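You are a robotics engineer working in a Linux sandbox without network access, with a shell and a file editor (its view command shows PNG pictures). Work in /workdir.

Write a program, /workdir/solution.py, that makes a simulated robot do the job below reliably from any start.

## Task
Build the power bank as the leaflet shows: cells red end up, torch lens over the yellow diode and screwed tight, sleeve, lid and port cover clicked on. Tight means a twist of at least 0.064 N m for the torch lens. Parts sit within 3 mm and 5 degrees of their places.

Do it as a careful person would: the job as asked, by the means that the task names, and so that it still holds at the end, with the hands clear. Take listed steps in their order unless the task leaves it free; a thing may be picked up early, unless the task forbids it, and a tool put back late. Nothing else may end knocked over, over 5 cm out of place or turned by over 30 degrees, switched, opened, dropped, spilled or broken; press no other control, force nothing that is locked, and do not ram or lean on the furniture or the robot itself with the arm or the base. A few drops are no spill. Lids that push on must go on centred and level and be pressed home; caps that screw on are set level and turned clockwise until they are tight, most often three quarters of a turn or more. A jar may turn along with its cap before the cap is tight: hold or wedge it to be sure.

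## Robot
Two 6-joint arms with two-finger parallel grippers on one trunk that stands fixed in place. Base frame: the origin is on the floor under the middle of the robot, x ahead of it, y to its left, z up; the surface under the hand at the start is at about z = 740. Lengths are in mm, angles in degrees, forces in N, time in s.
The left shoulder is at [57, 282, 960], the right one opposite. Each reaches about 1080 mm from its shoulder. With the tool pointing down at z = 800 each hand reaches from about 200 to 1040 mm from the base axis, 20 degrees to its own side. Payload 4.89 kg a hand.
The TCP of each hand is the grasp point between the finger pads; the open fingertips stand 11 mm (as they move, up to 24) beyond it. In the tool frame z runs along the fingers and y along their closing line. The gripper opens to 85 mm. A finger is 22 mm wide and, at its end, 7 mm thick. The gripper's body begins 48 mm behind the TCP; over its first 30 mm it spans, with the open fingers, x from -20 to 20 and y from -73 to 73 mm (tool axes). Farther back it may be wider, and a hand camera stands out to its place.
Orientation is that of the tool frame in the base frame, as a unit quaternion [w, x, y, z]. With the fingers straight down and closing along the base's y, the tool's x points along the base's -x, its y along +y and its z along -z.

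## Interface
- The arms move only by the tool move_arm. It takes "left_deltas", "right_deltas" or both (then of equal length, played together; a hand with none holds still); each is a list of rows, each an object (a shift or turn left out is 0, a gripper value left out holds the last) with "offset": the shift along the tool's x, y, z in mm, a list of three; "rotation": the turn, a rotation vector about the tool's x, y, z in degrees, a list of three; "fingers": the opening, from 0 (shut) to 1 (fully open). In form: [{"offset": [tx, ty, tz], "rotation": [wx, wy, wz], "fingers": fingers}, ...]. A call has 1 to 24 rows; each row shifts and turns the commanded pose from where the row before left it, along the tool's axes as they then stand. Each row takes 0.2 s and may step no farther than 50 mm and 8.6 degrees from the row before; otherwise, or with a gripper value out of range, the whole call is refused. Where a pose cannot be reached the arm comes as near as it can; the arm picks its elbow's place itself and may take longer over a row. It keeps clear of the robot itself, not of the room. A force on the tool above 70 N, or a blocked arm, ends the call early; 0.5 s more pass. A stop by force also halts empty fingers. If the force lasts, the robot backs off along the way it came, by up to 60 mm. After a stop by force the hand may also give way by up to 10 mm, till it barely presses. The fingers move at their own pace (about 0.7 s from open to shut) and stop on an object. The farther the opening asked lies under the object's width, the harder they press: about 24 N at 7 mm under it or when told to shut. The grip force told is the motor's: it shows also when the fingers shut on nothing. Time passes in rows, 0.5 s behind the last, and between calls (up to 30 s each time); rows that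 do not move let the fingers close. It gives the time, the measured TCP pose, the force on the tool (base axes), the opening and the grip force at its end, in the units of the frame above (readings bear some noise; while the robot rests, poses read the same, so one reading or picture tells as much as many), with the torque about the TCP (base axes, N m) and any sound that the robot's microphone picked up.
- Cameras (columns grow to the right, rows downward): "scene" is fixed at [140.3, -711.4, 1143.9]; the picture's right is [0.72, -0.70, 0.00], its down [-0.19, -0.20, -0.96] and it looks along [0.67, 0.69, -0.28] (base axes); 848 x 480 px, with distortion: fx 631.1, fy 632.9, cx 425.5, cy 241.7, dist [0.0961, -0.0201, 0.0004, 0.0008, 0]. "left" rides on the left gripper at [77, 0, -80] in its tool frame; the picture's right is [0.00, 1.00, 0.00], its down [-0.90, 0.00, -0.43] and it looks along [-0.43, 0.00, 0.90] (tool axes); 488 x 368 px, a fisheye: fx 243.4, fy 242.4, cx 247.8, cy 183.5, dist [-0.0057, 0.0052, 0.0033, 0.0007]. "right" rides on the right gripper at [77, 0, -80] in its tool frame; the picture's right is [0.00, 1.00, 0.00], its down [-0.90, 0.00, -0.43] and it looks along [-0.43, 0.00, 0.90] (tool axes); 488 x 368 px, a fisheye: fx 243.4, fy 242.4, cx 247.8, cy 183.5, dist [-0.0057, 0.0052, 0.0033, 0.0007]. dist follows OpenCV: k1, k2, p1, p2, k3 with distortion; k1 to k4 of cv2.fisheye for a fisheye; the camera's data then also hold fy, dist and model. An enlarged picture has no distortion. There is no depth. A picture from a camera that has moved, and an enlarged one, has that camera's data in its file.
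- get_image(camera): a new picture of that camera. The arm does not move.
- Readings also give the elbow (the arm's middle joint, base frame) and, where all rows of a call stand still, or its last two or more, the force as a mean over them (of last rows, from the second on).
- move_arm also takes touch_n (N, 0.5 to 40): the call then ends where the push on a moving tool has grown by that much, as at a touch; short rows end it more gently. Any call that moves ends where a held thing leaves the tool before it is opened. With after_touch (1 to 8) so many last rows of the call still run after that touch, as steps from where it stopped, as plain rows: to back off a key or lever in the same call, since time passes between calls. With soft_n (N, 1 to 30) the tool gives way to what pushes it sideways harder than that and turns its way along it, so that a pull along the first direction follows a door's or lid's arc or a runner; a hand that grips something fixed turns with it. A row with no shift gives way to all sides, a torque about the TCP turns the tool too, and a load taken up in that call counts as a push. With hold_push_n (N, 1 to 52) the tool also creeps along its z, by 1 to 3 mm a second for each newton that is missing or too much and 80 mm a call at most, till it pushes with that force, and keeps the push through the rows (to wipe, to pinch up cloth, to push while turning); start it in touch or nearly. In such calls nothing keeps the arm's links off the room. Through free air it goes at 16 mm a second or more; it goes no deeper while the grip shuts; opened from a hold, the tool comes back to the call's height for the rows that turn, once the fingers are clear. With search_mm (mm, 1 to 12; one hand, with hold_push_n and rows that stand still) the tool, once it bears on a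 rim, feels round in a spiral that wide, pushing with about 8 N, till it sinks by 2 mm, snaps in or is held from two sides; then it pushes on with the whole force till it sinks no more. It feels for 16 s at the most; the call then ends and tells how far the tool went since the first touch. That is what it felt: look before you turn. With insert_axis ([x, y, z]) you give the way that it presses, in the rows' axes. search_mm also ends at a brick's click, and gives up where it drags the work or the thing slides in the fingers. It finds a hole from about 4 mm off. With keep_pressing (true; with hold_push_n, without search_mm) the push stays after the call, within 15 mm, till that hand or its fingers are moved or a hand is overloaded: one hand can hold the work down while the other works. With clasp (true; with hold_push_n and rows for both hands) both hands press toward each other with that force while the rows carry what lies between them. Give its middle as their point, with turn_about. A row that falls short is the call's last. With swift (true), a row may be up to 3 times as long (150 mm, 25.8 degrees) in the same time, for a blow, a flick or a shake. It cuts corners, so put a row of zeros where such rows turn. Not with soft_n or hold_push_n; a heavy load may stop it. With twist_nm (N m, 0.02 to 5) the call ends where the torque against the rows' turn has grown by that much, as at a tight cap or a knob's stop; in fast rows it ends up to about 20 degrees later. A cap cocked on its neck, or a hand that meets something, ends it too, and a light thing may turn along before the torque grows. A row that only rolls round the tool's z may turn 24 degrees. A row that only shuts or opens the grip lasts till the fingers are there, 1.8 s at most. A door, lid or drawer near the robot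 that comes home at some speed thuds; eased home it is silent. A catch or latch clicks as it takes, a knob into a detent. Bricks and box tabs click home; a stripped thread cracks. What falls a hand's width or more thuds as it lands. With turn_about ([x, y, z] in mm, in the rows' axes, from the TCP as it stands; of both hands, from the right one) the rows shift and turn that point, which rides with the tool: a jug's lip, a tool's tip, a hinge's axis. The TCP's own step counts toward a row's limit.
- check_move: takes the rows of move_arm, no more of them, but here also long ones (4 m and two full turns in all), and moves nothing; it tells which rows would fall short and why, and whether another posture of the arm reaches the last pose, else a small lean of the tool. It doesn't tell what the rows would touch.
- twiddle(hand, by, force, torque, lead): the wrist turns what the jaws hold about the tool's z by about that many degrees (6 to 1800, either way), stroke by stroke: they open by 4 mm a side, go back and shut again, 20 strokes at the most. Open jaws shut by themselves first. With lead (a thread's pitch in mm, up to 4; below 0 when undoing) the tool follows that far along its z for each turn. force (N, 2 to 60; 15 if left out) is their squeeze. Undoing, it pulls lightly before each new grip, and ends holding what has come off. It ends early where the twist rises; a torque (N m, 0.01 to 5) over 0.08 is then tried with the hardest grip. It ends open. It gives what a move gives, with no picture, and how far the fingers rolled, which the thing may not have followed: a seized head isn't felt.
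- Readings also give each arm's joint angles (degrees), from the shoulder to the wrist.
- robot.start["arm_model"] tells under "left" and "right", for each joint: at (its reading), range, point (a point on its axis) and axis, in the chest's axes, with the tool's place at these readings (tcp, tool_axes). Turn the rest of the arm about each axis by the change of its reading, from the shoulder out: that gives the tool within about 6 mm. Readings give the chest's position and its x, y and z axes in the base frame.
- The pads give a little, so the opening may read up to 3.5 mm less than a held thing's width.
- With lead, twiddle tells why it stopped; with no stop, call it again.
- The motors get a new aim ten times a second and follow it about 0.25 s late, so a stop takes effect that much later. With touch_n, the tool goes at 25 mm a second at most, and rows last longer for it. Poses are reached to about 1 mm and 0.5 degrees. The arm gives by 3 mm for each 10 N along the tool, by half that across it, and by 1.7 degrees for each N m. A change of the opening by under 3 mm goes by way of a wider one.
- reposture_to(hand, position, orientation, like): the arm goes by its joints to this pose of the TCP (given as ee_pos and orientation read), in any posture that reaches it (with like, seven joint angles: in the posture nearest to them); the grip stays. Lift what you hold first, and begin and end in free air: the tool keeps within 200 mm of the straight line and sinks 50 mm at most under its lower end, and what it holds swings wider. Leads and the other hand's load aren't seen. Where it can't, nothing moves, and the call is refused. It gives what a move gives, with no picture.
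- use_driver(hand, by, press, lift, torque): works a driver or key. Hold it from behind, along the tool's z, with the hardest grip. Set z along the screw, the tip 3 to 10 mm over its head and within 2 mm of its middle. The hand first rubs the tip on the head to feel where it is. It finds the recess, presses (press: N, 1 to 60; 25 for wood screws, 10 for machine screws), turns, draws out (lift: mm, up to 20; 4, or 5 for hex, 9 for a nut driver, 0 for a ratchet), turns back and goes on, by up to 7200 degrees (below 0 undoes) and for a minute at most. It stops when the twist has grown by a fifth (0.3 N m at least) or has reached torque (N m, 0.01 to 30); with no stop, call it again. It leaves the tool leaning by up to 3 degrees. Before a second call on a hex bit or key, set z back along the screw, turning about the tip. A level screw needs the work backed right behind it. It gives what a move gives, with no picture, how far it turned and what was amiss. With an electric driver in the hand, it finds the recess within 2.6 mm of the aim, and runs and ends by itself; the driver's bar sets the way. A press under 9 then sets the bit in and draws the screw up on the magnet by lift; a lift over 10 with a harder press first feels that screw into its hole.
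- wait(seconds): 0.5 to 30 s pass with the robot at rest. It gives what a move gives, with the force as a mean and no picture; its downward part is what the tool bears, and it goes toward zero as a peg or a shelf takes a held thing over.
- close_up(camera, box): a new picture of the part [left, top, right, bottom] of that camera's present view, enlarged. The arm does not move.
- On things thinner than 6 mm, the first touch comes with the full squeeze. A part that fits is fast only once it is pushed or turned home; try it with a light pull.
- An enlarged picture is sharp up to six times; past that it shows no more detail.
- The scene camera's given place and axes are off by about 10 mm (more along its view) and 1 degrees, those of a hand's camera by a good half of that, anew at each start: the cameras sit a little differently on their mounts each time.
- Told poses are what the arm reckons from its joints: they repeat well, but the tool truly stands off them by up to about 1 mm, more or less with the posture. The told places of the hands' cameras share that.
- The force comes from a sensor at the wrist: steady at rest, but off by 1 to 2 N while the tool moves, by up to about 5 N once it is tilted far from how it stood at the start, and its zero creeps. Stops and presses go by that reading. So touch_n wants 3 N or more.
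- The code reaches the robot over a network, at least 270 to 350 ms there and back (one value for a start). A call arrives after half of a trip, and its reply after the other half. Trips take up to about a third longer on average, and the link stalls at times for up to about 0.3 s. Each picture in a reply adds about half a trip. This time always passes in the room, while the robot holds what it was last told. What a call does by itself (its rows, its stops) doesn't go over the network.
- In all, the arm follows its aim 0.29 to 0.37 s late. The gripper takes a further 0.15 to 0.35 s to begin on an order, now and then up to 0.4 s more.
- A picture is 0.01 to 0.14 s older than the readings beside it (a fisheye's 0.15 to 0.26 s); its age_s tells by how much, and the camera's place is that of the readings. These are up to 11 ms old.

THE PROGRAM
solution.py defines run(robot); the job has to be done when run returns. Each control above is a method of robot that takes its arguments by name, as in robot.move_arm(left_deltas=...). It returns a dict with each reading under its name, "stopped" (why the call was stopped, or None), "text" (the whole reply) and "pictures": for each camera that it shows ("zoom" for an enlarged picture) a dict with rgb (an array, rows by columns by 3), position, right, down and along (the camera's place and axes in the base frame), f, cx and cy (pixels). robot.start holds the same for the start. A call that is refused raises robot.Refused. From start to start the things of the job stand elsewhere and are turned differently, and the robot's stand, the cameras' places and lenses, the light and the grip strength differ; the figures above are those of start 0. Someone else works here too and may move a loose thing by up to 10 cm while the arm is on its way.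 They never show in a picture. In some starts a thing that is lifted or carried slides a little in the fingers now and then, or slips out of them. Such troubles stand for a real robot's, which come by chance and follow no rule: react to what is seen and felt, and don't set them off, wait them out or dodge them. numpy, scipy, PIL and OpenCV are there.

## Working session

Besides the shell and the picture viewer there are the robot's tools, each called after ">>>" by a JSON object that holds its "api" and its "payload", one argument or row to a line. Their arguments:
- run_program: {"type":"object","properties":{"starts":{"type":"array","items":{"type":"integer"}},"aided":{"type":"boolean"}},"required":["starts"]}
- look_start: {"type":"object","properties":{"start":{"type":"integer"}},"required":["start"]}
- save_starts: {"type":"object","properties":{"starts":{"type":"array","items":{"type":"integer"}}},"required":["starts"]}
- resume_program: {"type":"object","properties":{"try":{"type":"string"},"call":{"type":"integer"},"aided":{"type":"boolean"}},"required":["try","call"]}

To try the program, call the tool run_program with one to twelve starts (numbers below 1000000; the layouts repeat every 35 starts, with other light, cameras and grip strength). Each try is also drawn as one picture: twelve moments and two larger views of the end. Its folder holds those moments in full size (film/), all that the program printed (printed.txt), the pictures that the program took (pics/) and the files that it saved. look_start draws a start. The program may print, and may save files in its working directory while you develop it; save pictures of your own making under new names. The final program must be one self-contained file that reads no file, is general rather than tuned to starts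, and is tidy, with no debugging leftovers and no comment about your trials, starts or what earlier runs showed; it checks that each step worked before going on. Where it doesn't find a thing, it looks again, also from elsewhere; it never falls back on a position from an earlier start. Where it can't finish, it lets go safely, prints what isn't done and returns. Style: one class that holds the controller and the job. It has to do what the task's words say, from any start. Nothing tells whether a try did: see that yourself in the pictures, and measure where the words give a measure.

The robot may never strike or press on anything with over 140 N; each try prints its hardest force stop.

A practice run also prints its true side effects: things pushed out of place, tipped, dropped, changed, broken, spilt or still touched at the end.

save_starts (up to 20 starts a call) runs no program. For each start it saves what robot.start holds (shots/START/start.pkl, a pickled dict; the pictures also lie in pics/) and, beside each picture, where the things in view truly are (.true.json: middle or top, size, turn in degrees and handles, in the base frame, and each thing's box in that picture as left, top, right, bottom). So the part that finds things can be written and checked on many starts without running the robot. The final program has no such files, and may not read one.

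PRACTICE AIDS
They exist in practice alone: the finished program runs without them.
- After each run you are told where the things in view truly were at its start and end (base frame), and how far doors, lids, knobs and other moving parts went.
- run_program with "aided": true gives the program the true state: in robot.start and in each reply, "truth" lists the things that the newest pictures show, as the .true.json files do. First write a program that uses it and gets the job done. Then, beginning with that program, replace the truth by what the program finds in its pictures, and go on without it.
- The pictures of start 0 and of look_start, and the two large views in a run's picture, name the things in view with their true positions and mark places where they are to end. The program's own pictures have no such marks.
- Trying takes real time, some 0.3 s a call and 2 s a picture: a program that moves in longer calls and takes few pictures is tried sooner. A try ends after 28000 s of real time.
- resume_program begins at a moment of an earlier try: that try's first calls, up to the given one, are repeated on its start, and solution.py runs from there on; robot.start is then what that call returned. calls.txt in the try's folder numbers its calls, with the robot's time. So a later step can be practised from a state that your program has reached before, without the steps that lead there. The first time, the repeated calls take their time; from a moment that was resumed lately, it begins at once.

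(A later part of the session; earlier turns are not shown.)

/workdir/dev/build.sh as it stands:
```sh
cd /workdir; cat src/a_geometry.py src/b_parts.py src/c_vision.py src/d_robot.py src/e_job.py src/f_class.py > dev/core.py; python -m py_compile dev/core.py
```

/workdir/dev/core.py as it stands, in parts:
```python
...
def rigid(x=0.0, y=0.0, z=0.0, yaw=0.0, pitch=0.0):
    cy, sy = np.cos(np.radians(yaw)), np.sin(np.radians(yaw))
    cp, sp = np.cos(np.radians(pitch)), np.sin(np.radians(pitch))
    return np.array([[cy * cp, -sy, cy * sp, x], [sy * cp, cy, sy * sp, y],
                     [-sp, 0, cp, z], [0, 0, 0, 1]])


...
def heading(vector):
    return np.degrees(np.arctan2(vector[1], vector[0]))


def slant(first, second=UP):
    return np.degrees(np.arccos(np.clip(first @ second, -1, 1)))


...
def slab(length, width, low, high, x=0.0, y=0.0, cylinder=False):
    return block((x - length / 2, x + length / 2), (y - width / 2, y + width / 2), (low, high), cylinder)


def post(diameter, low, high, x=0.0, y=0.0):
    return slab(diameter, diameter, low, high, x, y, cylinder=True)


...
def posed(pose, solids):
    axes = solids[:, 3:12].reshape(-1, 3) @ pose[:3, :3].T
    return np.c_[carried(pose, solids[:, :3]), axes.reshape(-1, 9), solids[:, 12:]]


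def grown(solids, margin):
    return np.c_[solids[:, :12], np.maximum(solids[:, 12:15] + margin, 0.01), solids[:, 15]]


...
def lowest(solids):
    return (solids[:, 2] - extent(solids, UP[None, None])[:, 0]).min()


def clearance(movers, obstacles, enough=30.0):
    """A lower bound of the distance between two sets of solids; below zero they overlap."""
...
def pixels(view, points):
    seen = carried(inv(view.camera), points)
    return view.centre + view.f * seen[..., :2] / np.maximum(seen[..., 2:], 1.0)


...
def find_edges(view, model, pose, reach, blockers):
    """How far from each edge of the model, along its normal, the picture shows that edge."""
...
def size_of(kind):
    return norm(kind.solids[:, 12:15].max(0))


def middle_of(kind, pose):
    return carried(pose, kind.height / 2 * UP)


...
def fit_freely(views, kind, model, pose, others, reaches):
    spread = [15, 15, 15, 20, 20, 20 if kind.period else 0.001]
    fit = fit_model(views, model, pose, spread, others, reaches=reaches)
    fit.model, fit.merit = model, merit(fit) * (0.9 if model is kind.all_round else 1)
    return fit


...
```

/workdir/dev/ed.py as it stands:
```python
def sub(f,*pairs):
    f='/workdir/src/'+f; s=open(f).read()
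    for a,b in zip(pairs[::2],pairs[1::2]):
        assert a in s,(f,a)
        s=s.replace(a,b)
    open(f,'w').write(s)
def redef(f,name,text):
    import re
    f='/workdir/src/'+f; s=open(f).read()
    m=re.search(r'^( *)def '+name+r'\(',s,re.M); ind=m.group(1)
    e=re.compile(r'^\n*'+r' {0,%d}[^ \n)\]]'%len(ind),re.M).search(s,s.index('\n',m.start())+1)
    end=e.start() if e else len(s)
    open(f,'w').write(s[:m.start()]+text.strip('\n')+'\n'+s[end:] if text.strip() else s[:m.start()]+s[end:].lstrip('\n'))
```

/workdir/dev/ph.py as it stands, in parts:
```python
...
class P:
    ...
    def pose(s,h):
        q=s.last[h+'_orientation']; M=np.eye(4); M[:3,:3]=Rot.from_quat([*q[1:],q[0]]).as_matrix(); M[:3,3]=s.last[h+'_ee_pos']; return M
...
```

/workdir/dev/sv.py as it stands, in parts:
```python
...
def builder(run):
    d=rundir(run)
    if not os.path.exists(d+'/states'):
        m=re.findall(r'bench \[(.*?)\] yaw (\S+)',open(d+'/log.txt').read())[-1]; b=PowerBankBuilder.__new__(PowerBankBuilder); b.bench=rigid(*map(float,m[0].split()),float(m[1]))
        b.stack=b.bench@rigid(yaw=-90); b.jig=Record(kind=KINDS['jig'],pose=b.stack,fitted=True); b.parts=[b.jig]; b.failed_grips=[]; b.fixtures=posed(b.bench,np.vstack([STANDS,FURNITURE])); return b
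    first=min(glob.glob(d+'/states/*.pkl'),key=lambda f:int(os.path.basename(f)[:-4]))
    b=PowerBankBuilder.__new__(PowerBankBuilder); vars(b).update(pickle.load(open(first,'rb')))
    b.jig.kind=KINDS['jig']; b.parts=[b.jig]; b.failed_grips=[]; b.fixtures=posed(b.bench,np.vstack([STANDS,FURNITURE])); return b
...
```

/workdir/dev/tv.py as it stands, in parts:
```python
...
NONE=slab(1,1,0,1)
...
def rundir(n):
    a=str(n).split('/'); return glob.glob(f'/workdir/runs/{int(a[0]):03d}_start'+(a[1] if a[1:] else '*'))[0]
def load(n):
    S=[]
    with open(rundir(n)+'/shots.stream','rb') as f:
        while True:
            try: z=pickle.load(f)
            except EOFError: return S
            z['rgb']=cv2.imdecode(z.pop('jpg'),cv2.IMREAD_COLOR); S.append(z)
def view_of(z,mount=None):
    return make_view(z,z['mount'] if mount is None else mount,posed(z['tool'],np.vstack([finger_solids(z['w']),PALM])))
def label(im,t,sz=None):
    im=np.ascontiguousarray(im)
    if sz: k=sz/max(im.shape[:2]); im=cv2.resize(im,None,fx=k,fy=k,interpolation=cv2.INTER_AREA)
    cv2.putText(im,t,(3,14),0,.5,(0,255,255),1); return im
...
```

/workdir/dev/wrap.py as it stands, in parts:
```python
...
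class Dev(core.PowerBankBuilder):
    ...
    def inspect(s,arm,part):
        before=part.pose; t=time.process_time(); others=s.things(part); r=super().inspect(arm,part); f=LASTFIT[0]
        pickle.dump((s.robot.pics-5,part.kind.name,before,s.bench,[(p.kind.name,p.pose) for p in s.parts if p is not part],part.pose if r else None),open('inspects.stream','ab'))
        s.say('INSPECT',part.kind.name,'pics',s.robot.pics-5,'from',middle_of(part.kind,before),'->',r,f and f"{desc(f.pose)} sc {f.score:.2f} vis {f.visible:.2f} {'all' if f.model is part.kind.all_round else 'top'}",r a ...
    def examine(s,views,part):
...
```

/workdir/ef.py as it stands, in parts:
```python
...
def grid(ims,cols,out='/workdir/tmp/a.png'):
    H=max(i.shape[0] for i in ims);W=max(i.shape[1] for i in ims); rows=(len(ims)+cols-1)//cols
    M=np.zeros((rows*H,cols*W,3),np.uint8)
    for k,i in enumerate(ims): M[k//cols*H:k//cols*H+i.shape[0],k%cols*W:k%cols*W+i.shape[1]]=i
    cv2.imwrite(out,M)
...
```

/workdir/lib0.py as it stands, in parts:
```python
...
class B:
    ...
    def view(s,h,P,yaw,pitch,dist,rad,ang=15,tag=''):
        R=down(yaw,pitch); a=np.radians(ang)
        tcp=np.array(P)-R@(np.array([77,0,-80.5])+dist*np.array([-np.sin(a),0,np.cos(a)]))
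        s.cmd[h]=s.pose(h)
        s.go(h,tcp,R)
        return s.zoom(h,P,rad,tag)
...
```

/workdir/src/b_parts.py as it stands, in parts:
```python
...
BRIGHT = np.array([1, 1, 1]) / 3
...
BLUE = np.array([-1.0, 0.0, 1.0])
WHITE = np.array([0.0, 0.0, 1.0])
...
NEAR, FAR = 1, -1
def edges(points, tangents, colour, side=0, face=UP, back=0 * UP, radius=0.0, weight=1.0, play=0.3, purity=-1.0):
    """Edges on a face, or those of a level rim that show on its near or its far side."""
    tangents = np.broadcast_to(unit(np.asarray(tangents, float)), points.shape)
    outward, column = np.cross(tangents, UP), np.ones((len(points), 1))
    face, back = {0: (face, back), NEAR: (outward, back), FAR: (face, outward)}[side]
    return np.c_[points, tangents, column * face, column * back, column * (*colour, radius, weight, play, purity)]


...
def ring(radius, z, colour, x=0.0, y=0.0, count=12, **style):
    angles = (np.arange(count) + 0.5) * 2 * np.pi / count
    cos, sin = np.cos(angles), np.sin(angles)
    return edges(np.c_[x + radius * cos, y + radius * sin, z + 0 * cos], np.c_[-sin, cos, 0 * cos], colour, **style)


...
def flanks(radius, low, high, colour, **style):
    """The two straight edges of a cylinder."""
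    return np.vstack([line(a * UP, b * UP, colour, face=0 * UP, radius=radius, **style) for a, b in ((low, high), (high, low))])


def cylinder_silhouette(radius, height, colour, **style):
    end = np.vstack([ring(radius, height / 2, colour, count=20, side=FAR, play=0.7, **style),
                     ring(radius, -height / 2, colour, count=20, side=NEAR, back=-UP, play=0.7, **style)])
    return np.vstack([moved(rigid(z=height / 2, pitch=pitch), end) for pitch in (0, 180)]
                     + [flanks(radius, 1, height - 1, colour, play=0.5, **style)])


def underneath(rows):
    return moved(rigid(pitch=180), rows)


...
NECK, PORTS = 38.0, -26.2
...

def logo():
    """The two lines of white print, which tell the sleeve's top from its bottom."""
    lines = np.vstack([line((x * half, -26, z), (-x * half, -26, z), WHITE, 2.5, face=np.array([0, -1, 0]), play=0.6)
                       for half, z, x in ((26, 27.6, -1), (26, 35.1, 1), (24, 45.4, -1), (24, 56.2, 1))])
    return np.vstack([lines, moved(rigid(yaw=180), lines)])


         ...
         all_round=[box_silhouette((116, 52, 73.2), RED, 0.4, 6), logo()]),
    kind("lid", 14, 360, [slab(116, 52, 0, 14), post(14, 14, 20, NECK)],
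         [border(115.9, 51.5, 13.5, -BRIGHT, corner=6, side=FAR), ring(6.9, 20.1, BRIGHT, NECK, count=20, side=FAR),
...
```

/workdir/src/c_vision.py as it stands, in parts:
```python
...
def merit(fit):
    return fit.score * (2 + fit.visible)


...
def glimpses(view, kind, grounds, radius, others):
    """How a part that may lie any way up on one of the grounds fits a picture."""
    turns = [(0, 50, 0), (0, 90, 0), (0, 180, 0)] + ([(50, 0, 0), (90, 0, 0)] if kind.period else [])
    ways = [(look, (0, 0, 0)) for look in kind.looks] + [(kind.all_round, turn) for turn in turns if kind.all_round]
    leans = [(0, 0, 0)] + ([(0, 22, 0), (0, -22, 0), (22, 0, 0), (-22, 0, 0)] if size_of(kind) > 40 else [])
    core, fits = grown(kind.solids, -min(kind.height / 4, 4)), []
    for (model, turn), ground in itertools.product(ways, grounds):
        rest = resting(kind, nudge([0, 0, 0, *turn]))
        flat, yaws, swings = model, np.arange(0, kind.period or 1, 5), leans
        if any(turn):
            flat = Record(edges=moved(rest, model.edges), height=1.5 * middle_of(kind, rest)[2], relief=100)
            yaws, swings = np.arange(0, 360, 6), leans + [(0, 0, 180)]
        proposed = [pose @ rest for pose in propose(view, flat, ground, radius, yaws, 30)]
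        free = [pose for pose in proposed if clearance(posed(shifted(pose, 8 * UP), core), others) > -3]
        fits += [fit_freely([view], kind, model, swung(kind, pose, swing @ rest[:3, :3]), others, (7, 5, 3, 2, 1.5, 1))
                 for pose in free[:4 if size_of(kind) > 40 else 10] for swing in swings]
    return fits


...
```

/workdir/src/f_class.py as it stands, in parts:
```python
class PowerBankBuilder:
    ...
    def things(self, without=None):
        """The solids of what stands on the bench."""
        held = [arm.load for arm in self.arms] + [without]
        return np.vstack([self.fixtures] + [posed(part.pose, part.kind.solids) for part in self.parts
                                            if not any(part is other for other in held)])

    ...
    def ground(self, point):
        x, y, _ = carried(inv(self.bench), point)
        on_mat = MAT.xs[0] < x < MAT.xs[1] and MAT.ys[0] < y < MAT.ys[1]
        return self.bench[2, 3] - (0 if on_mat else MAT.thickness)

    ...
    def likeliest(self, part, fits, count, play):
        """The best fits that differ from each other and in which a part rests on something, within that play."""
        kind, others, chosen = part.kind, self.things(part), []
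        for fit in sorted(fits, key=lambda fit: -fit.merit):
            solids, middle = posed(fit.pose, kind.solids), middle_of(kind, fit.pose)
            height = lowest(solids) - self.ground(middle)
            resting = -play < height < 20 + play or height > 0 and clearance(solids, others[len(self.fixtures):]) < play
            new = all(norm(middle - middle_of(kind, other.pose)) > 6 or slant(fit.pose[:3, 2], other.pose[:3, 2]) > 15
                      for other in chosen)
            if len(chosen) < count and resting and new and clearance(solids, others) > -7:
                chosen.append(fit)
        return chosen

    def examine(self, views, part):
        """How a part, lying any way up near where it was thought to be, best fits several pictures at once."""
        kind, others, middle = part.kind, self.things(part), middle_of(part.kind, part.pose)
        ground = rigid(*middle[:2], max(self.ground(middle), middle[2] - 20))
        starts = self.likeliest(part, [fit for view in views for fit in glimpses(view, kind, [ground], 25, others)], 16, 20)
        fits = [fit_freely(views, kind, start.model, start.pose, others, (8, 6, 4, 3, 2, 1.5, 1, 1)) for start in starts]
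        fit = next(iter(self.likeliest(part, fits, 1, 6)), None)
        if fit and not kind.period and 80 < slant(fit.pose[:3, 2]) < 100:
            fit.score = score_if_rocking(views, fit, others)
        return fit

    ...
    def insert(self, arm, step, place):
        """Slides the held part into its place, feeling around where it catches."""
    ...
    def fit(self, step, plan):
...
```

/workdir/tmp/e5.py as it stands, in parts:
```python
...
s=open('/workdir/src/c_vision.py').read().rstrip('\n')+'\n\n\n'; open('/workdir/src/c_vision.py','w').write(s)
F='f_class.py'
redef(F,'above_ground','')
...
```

View /workdir/tmp/a.png

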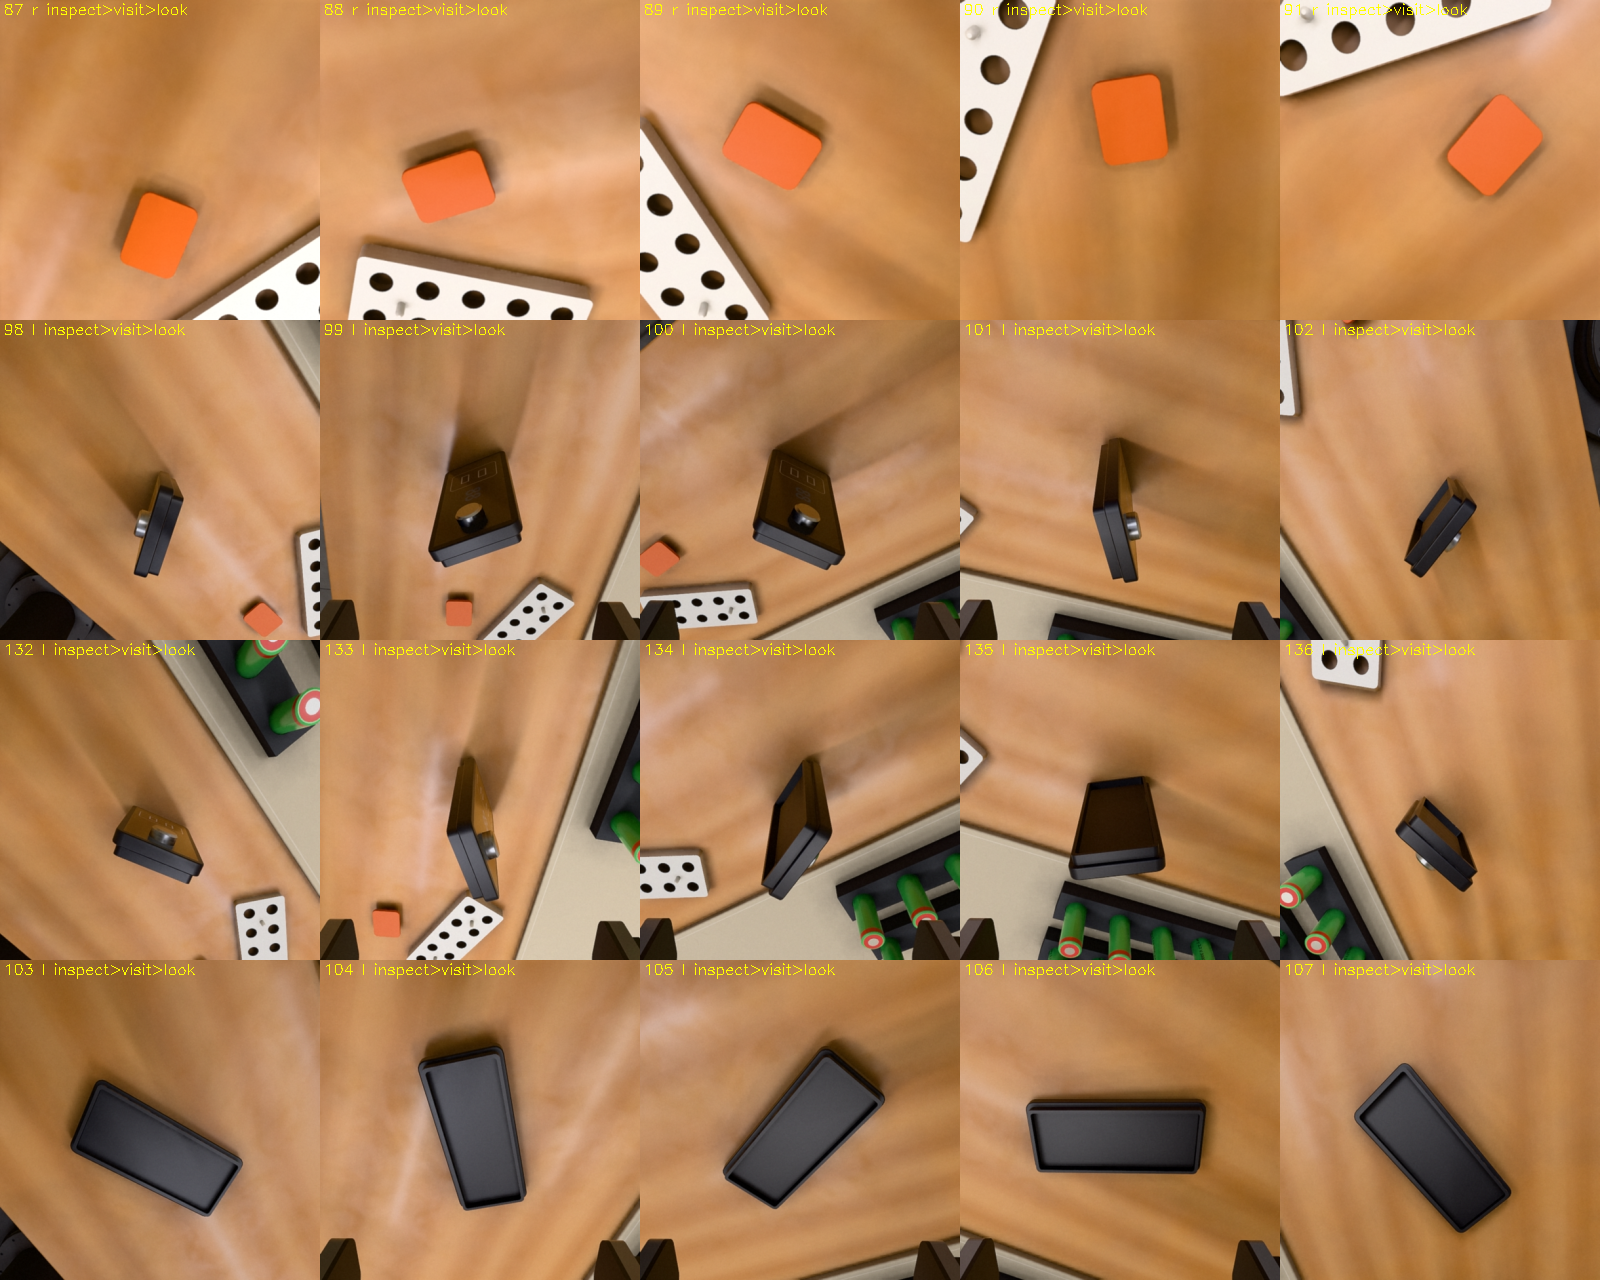

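```bash
cd /workdir; cat > dev/iv.py <<'EOF'
"""offline examine: python dev/iv.py 33/0:29,34 33/17 [draw] [given]"""
from sv import *
def stream(run,name):
    R=[]
    with open(rundir(run)+f'/{name}.stream','rb') as f:
        while True:
            try: R.append(pickle.load(f))
            except EOFError: return R
def draw2(view,model,pose,rgb,others=NONE):
    seen=find_edges(view,model,pose,1,others); im=np.ascontiguousarray(rgb[...,::-1])
    ok=seen.found&(abs(seen.offsets)<seen.plays+0.6*seen.pixel)
    for u,v,o in zip(pixels(view,seen.points),seen.visible,ok):
        if abs(u).max()<5000: cv2.circle(im,tuple(int(a) for a in u*16),28,(255,255,0) if o else (255,0,255) if v else (128,128,128),-1,cv2.LINE_AA,4)
    return im
def crop(im,view,kind,pose,k=1.5):
    c=pixels(view,middle_of(kind,pose)); r=int(k*size_of(kind)*view.f/norm(view.camera[:3,3]-pose[:3,3]))
    return cv2.getRectSubPix(im,(2*r,2*r),tuple(map(float,c)))
def cases(args):
    for a in args:
        if not a[0].isdigit(): continue
        run,_,sel=a.partition(':'); S=load(run); b=builder(run)
        for first,name,before,bench,others,result in stream(run,'inspects'):
            if sel and str(first) not in sel.split(',') and name.split()[-1] not in sel.split(','): continue
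            b.bench=bench; b.parts=[Record(kind=KINDS[n],pose=p) for n,p in others]
            yield run,first,b,Record(kind=KINDS[name],pose=before,model=None),[view_of(z) for z in S[first:first+5]],S[first:first+5],result
if __name__=='__main__':
    ims=[]
    for run,first,b,part,V,Z,result in cases(sys.argv[1:]):
        t=time.time(); k=part.kind
        f=fit_freely(V,k,k.all_round,part.pose,b.things(part),(4,3,2,1.5,1,1)) if 'given' in sys.argv else b.examine(V,part)
        print(run,first,k.name,f and f"mid {middle_of(k,f.pose)} yaw {heading(f.pose[:3,0]):.0f} tilt {slant(f.pose[:3,2]):.0f} sc {f.score:.2f} vis {f.visible:.2f} {'all' if f.model is k.all_round else 'top'}",'| was',None if result is None else f'{middle_of(k,result)} tilt {slant(result[:3,2]):.0f}',f'{time.time()-t:.0f}s',flush=True)
        if f and 'draw' in sys.argv: ims+=[label(crop(draw2(v,f.model,f.pose,z['rgb'],b.things(part)),v,k,f.pose,1.5 if size_of(k)<40 else 1.1),str(first),300) for v,z in zip(V,Z)]
    if ims: grid(ims,5)
EOF
cd dev; OMP_NUM_THREADS=1 python iv.py 33/0:29,34,98,132,103 given draw
```

```text
Traceback (most recent call last):
  File "/workdir/dev/iv.py", line 30, in <module>
    f=fit_freely(V,k,k.all_round,part.pose,b.things(part),(4,3,2,1.5,1,1)) if 'given' in sys.argv else b.examine(V,part)
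                                           ~~~~~~~~^^^^^^
  File "/workdir/dev/core.py", line 837, in things
    held = [arm.load for arm in self.arms] + [without]
                                ^^^^^^^^^
AttributeError: 'PowerBankBuilder' object has no attribute 'arms'. Did you mean: 'parts'?
```

View /workdir/tmp/a.png

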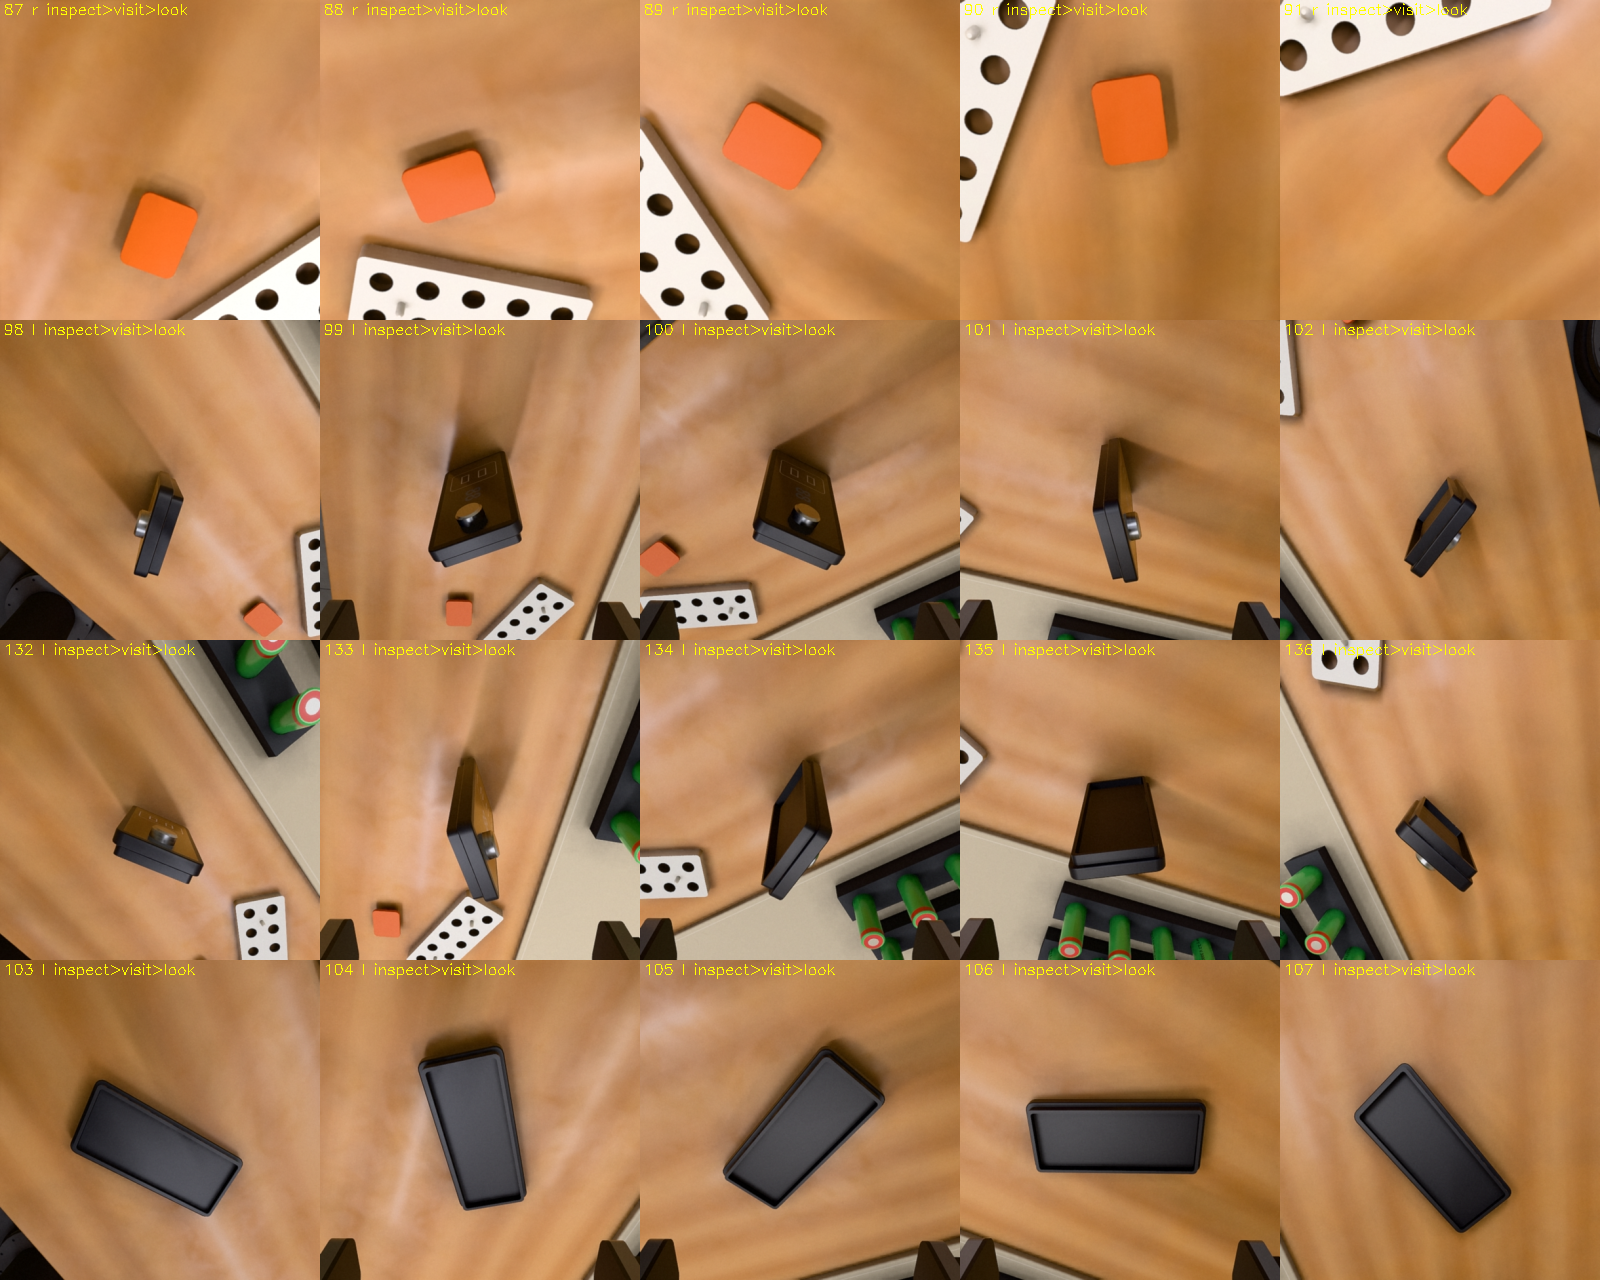

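```bash
cd /workdir/dev; sed -i "s/b.stack=b.bench@rigid(yaw=-90); b.jig=/b.arms=[]; b.stack=b.bench@rigid(yaw=-90); b.jig=/" sv.py; OMP_NUM_THREADS=1 python iv.py 33/0:29,34,98,132,103 given draw
```

```text
33/0 29 torch lens mid [ 630.29 -304.57  752.3 ] yaw -120 tilt 94 sc 0.52 vis 1.00 all | was None 0s
33/0 34 torch lens mid [ 629.06 -174.85  748.46] yaw -90 tilt 172 sc 0.53 vis 1.00 all | was [ 629.96 -174.08  750.19] tilt 25 0s
33/0 98 lid mid [565.39  84.42 796.63] yaw 93 tilt 90 sc 0.74 vis 0.86 all | was None 0s
33/0 103 lid mid [566.7  213.04 752.41] yaw 120 tilt 175 sc 0.98 vis 0.51 all | was [566.68 212.97 752.6 ] tilt 175 0s
33/0 132 lid mid [629.13  83.42 797.19] yaw -123 tilt 90 sc 0.75 vis 0.74 all | was None 0s
```

View /workdir/tmp/a.png

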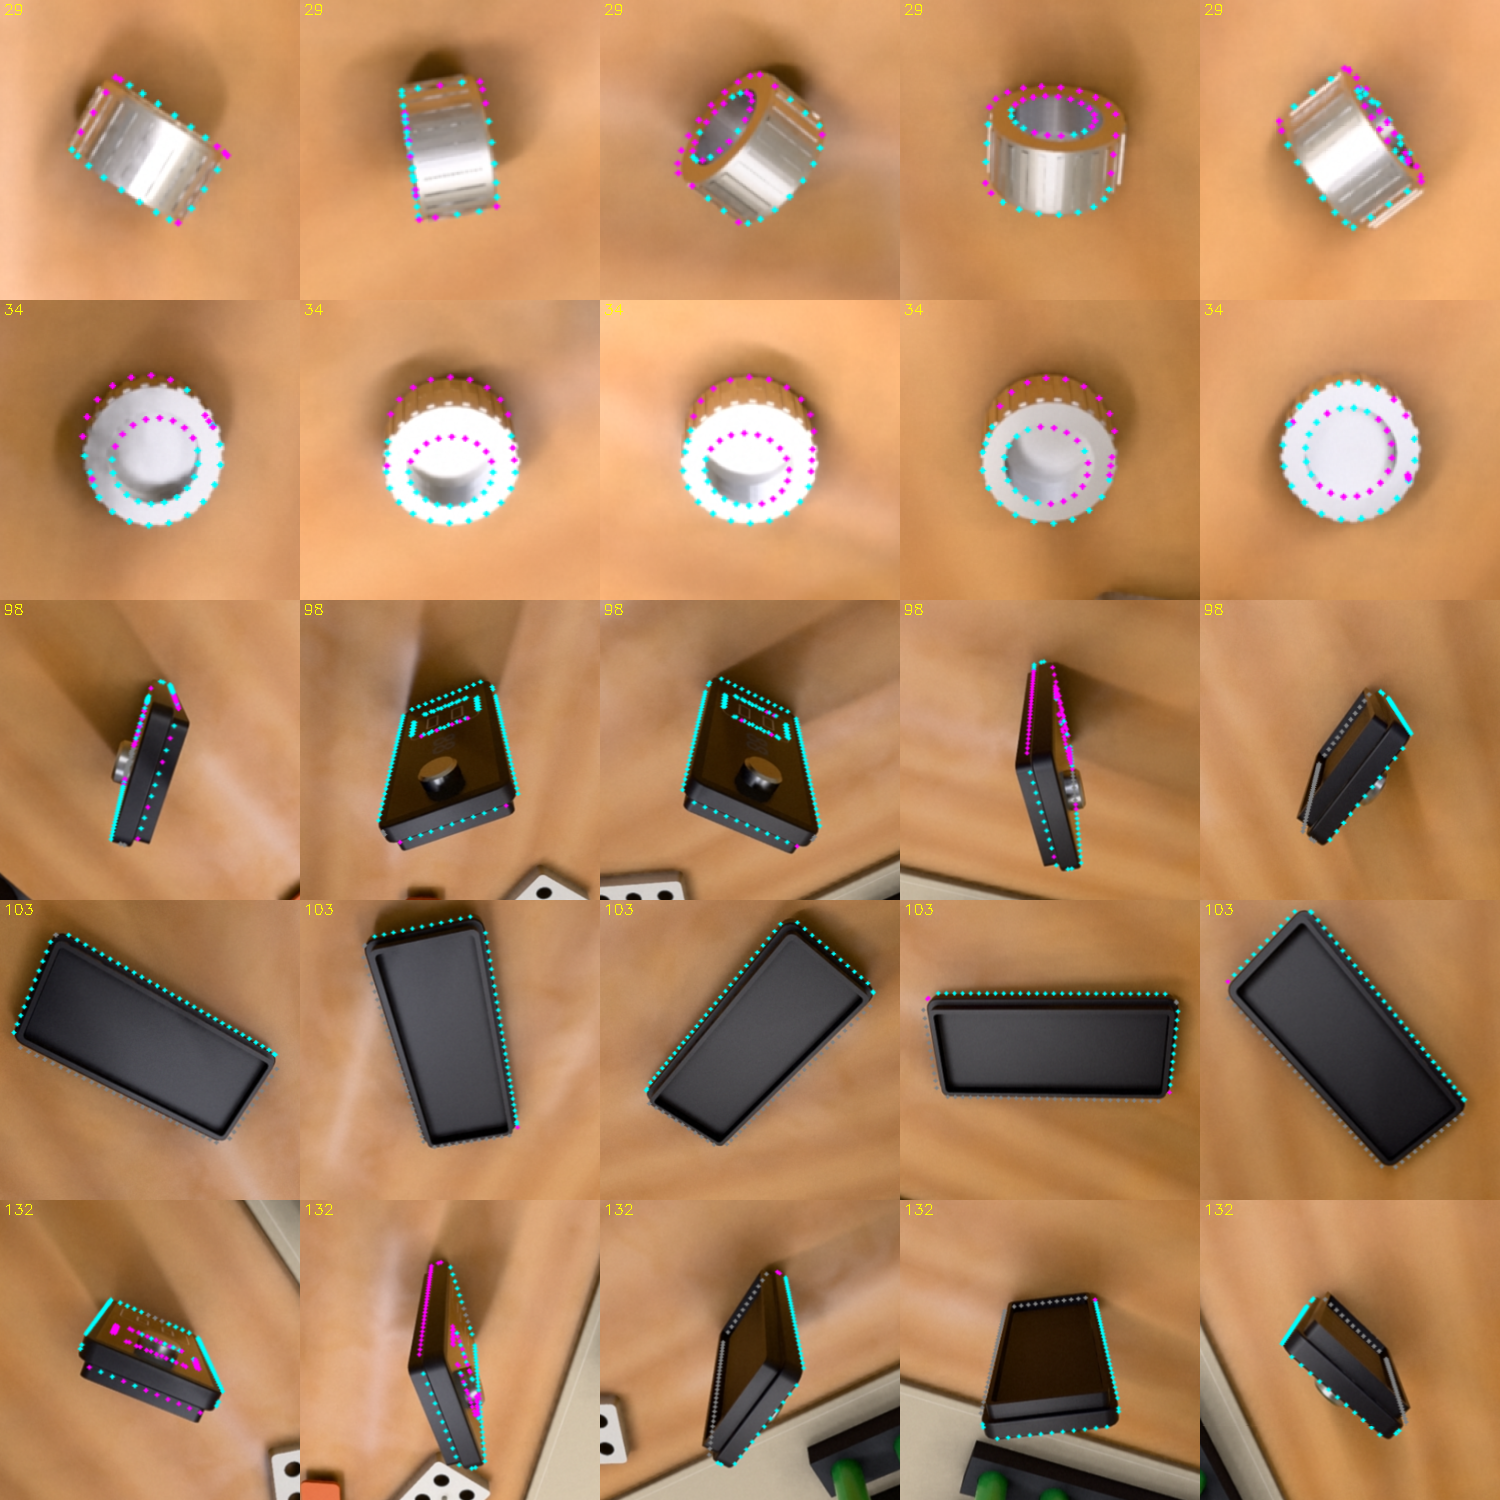

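```bash
cd /workdir; grep -n "all_round" src/*.py dev/*.py | grep -v core.py | cut -c1-150
```

```text
src/b_parts.py:120:def kind(name, height, period, solids, *looks, all_round=()):
src/b_parts.py:123:    looks are ways in which it shows from above; all_round serves when it has fallen over.
src/b_parts.py:128:                  all_round=make_model(all_round, solids, height) if all_round else None)
src/b_parts.py:138:                all_round=bores + [box_silhouette((110, 46, 30), -BRIGHT)])
src/b_parts.py:148:         all_round=[cell_side(), ring(7.5, 65.3, RED, count=8, weight=0.5)]),
src/b_parts.py:153:         all_round=[CONTACT_HOLES, box_silhouette((110, 46, 11.5), WHITE)]
src/b_parts.py:161:         all_round=[box_silhouette((116, 52, 73.2), RED, 0.4, 6), logo()]),
src/b_parts.py:166:         all_round=[box_silhouette((116, 51.6, 9), -BRIGHT, 4.5, 4), printed_frame(27.9, 35, 14, x=-25.9)]),
src/b_parts.py:170:         all_round=[cylinder_silhouette(12.2, 14.5, BLUE + BRIGHT / 3), underneath(ring(8, 0, -BRIGHT, count=20))]),
src/b_parts.py:172:         all_round=[box_silhouette((33.8, 25.8, 4), RED, spacing=2), box_silhouette((24, 12, 10), RED, 4, spacing=2, weight=0.3)]),
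src/c_vision.py:171:    fit.model, fit.merit = model, merit(fit) * (0.9 if model is kind.all_round else 1)
src/c_vision.py:178:    ways = [(look, (0, 0, 0)) for look in kind.looks] + [(kind.all_round, turn) for turn in turns if kind.all_round]
dev/gl.py:24:    print(run,a,name,'tilt',T[0][2],f'| wide {t1:.0f}s',hit,false,f'| joint {f.score:.2f} vis {f.visible:.2f}','all' if f.model is kind.a
dev/gv.py:10:    for f in G: cv2.putText(im,f"{f.score:.2f}{'a' if f.model is kind.all_round else 't'}{f.visible:.1f} z{middle_of(kind,f.pose)[2]:.0f}
dev/gv2.py:12:        print(a,name,f'{t:.0f}s wide {f.score:.2f}',m.round(),f'tilt {slant(f.pose[:3,2]):.0f}','joint',j and f"{j.score:.2f} {middle_of
dev/gv2.py:13:        cv2.putText(im,f"{f.score:.2f}{'a' if f.model is kind.all_round else 't'} z{m[2]:.0f}",tuple(map(int,pixels(v,m)+(10,0))),0,.5,(
dev/iv.py:30:        f=fit_freely(V,k,k.all_round,part.pose,b.things(part),(4,3,2,1.5,1,1)) if 'given' in sys.argv else b.examine(V,part)
dev/iv.py:31:        print(run,first,k.name,f and f"mid {middle_of(k,f.pose)} yaw {heading(f.pose[:3,0]):.0f} tilt {slant(f.pose[:3,2]):.0f} sc {f.sco
dev/wrap.py:57:        s.say('INSPECT',part.kind.name,'pics',s.robot.pics-5,'from',middle_of(part.kind,before),'->',r,f and f"{desc(f.pose)} sc {f.sco
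```

```bash
cd /workdir; cat > tmp/e1.py <<'EOF'
import sys; sys.path.insert(0,'/workdir/dev')
from ed import *
redef('b_parts.py','make_model','')
redef('b_parts.py','cylinder_silhouette','')
redef('b_parts.py','kind','''
def kind(name, height, period, solids, *looks, **fallen):
    """A kind of part: the turn after which it is the same again, its solids and its edges.

    looks are ways in which it shows from above; the other sets of edges serve when it has fallen over.
    """
    solids = np.vstack(solids)
    tilts = {"upright": (0, 50), "all_round": (10, 180), "on_side": (50, 120), "upside_down": (150, 180)}
    models = [Record(edges=np.vstack(rows), solids=grown(solids, -1), height=height, relief=10, tilts=tilts[way])
              for way, rows in [("upright", look) for look in looks] + list(fallen.items())]
    return Record(name=name, height=height, period=period, solids=solids, looks=models[:len(looks)], models=models)
''')
sub('b_parts.py','''def logo():''','''def lens_band():
    """The chrome band of a lens on its side, and the bore in the end that mirrors the ground."""
    silver, style = BLUE + BRIGHT / 3, dict(count=32, play=0.7, side=NEAR)
    return np.vstack([ring(12.1, 0, -silver, **style) @ FLIP, ring(12.1, 14.2, -silver, **style),
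                      flanks(12.2, 1, 13, silver, play=0.7, weight=0.3),
                      underneath(ring(7.7, 0, BLUE - BRIGHT / 2, count=20, play=0.7))])


def logo():''',
'''all_round=[cylinder_silhouette(12.2, 14.5, BLUE + BRIGHT / 3), underneath(ring(8, 0, -BRIGHT, count=20))]),''',
'''on_side=[lens_band()],
         upside_down=[underneath(ring(12.2, 0, WHITE, count=24, play=0.5)),
                      underneath(ring(7.7, 0, -BRIGHT, count=24, side=FAR, play=0.5))]),''',
'''[slab(116, 52, 0, 14), post(14, 14, 20, NECK)]''','''[slab(116, 52, 5, 14), slab(111, 47, 0, 5), post(14, 14, 20, NECK)]''')
sub('c_vision.py','''    fit.model, fit.merit = model, merit(fit) * (0.9 if model is kind.all_round else 1)
''','''    fit.score *= model.tilts[0] - 15 < slant(fit.pose[:3, 2]) < model.tilts[1] + 15
    fit.model, fit.merit = model, merit(fit) * (0.9 if model.tilts[0] else 1)
''','''    turns = [(0, 50, 0), (0, 90, 0), (0, 180, 0)] + ([(50, 0, 0), (90, 0, 0)] if kind.period else [])
    ways = [(look, (0, 0, 0)) for look in kind.looks] + [(kind.all_round, turn) for turn in turns if kind.all_round]
''','''    turns = [(0, pitch, 0) for pitch in (0, 50, 90, 180)] + ([(50, 0, 0), (90, 0, 0)] if kind.period else [])
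    ways = [(model, turn) for model in kind.models for turn in turns if model.tilts[0] <= sum(turn) <= model.tilts[1]]
''')
sub('f_class.py','''            height = lowest(solids) - self.ground(middle)
            resting = -play < height < 20 + play or height > 0 and clearance(solids, others[len(self.fixtures):]) < play
''','''            gap = clearance(solids, others)
            rests = gap > -7 and abs(min(gap, clearance(solids, posed(self.bench, FLOOR)))) < play
''','''if len(chosen) < count and resting and new and clearance(solids, others) > -7:''','''if len(chosen) < count and rests and new:''',
'''        ground = rigid(*middle[:2], max(self.ground(middle), middle[2] - 20))
        starts = self.likeliest(part, [fit for view in views for fit in glimpses(view, kind, [ground], 25, others)], 16, 20)
''','''        ground = rigid(*middle[:2], max(self.ground(middle), lowest(posed(part.pose, kind.solids)) - 12))
        starts = self.likeliest(part, [fit for view in views for fit in glimpses(view, kind, [ground], 25, others)], 16, 20)
        starts += [Record(model=model, pose=part.pose) for model in kind.models]
''')
EOF
python tmp/e1.py; sed -n '/^def edges/,/^def moved/p' src/b_parts.py
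```

```text
def edges(points, tangents, colour, side=0, face=UP, back=0 * UP, radius=0.0, weight=1.0, play=0.3, purity=-1.0):
    """Edges on a face, or those of a level rim that show on its near or its far side."""
    tangents = np.broadcast_to(unit(np.asarray(tangents, float)), points.shape)
    outward, column = np.cross(tangents, UP), np.ones((len(points), 1))
    face, back = {0: (face, back), NEAR: (outward, back), FAR: (face, outward)}[side]
    return np.c_[points, tangents, column * face, column * back, column * (*colour, radius, weight, play, purity)]


def moved(pose, rows):
```

```bash
cd /workdir; sed -i 's/ring(12.1, 0, -silver, \*\*style) @ FLIP/ring(12.1, 0, silver, **style)/' src/b_parts.py; sh dev/build.sh; cd dev; sed -i "s/'all' if f.model is k.all_round else 'top'/f.model.tilts/; s/f=fit_freely(V,k,k.all_round,part.pose,b.things(part),(4,3,2,1.5,1,1)) if/f=max((fit_freely(V,k,m,part.pose,b.things(part),(4,3,2,1.5,1,1)) for m in k.models),key=lambda f:f.merit) if/" iv.py; sed -i "s/'all' if f.model is part.kind.all_round else 'top'/f.model.tilts/" wrap.py; OMP_NUM_THREADS=1 python iv.py 33/0:24,29,34,40,76,82,87,98,132,103 draw
```

```text
33/0 24 torch lens mid [ 629.78 -175.29  747.94] yaw 131 tilt 2 sc 1.00 vis 1.00 (0, 50) | was [ 629.77 -175.29  747.5 ] tilt 0 8s
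33/0 29 torch lens mid [ 628.81 -306.28  753.97] yaw -151 tilt 79 sc 0.81 vis 1.00 (50, 120) | was None 9s
33/0 34 torch lens mid [ 629.64 -174.91  748.32] yaw -174 tilt 174 sc 0.73 vis 1.00 (150, 180) | was [ 629.96 -174.08  750.19] tilt 25 9s
33/0 40 torch lens mid [ 629.92 -174.96  748.5 ] yaw -162 tilt 173 sc 0.72 vis 1.00 (150, 180) | was [ 630.66 -175.13  749.66] tilt 19 9s
33/0 76 torch lens mid [ 626.47 -307.59  748.55] yaw -162 tilt 173 sc 0.76 vis 1.00 (150, 180) | was [ 627.23 -307.93  750.21] tilt 23 8s
33/0 82 port cover mid [ 630.28 -175.23  742.1 ] yaw 30 tilt 1 sc 0.99 vis 1.00 (0, 50) | was [ 630.28 -175.23  742.  ] tilt 0 11s
33/0 87 port cover mid [566.82 -67.19 750.36] yaw -85 tilt 176 sc 0.92 vis 0.86 (10, 180) | was [566.75 -67.15 749.94] tilt 2 8s
33/0 98 lid mid [565.49  83.84 799.54] yaw -72 tilt 89 sc 0.65 vis 0.87 (10, 180) | was None 18s
33/0 103 lid mid [566.7  213.87 749.5 ] yaw 120 tilt 174 sc 0.95 vis 0.99 (10, 180) | was [566.68 212.97 752.6 ] tilt 175 17s
33/0 132 lid mid [632.68  85.86 802.21] yaw 35 tilt 84 sc 0.49 vis 0.81 (10, 180) | was None 22s
```

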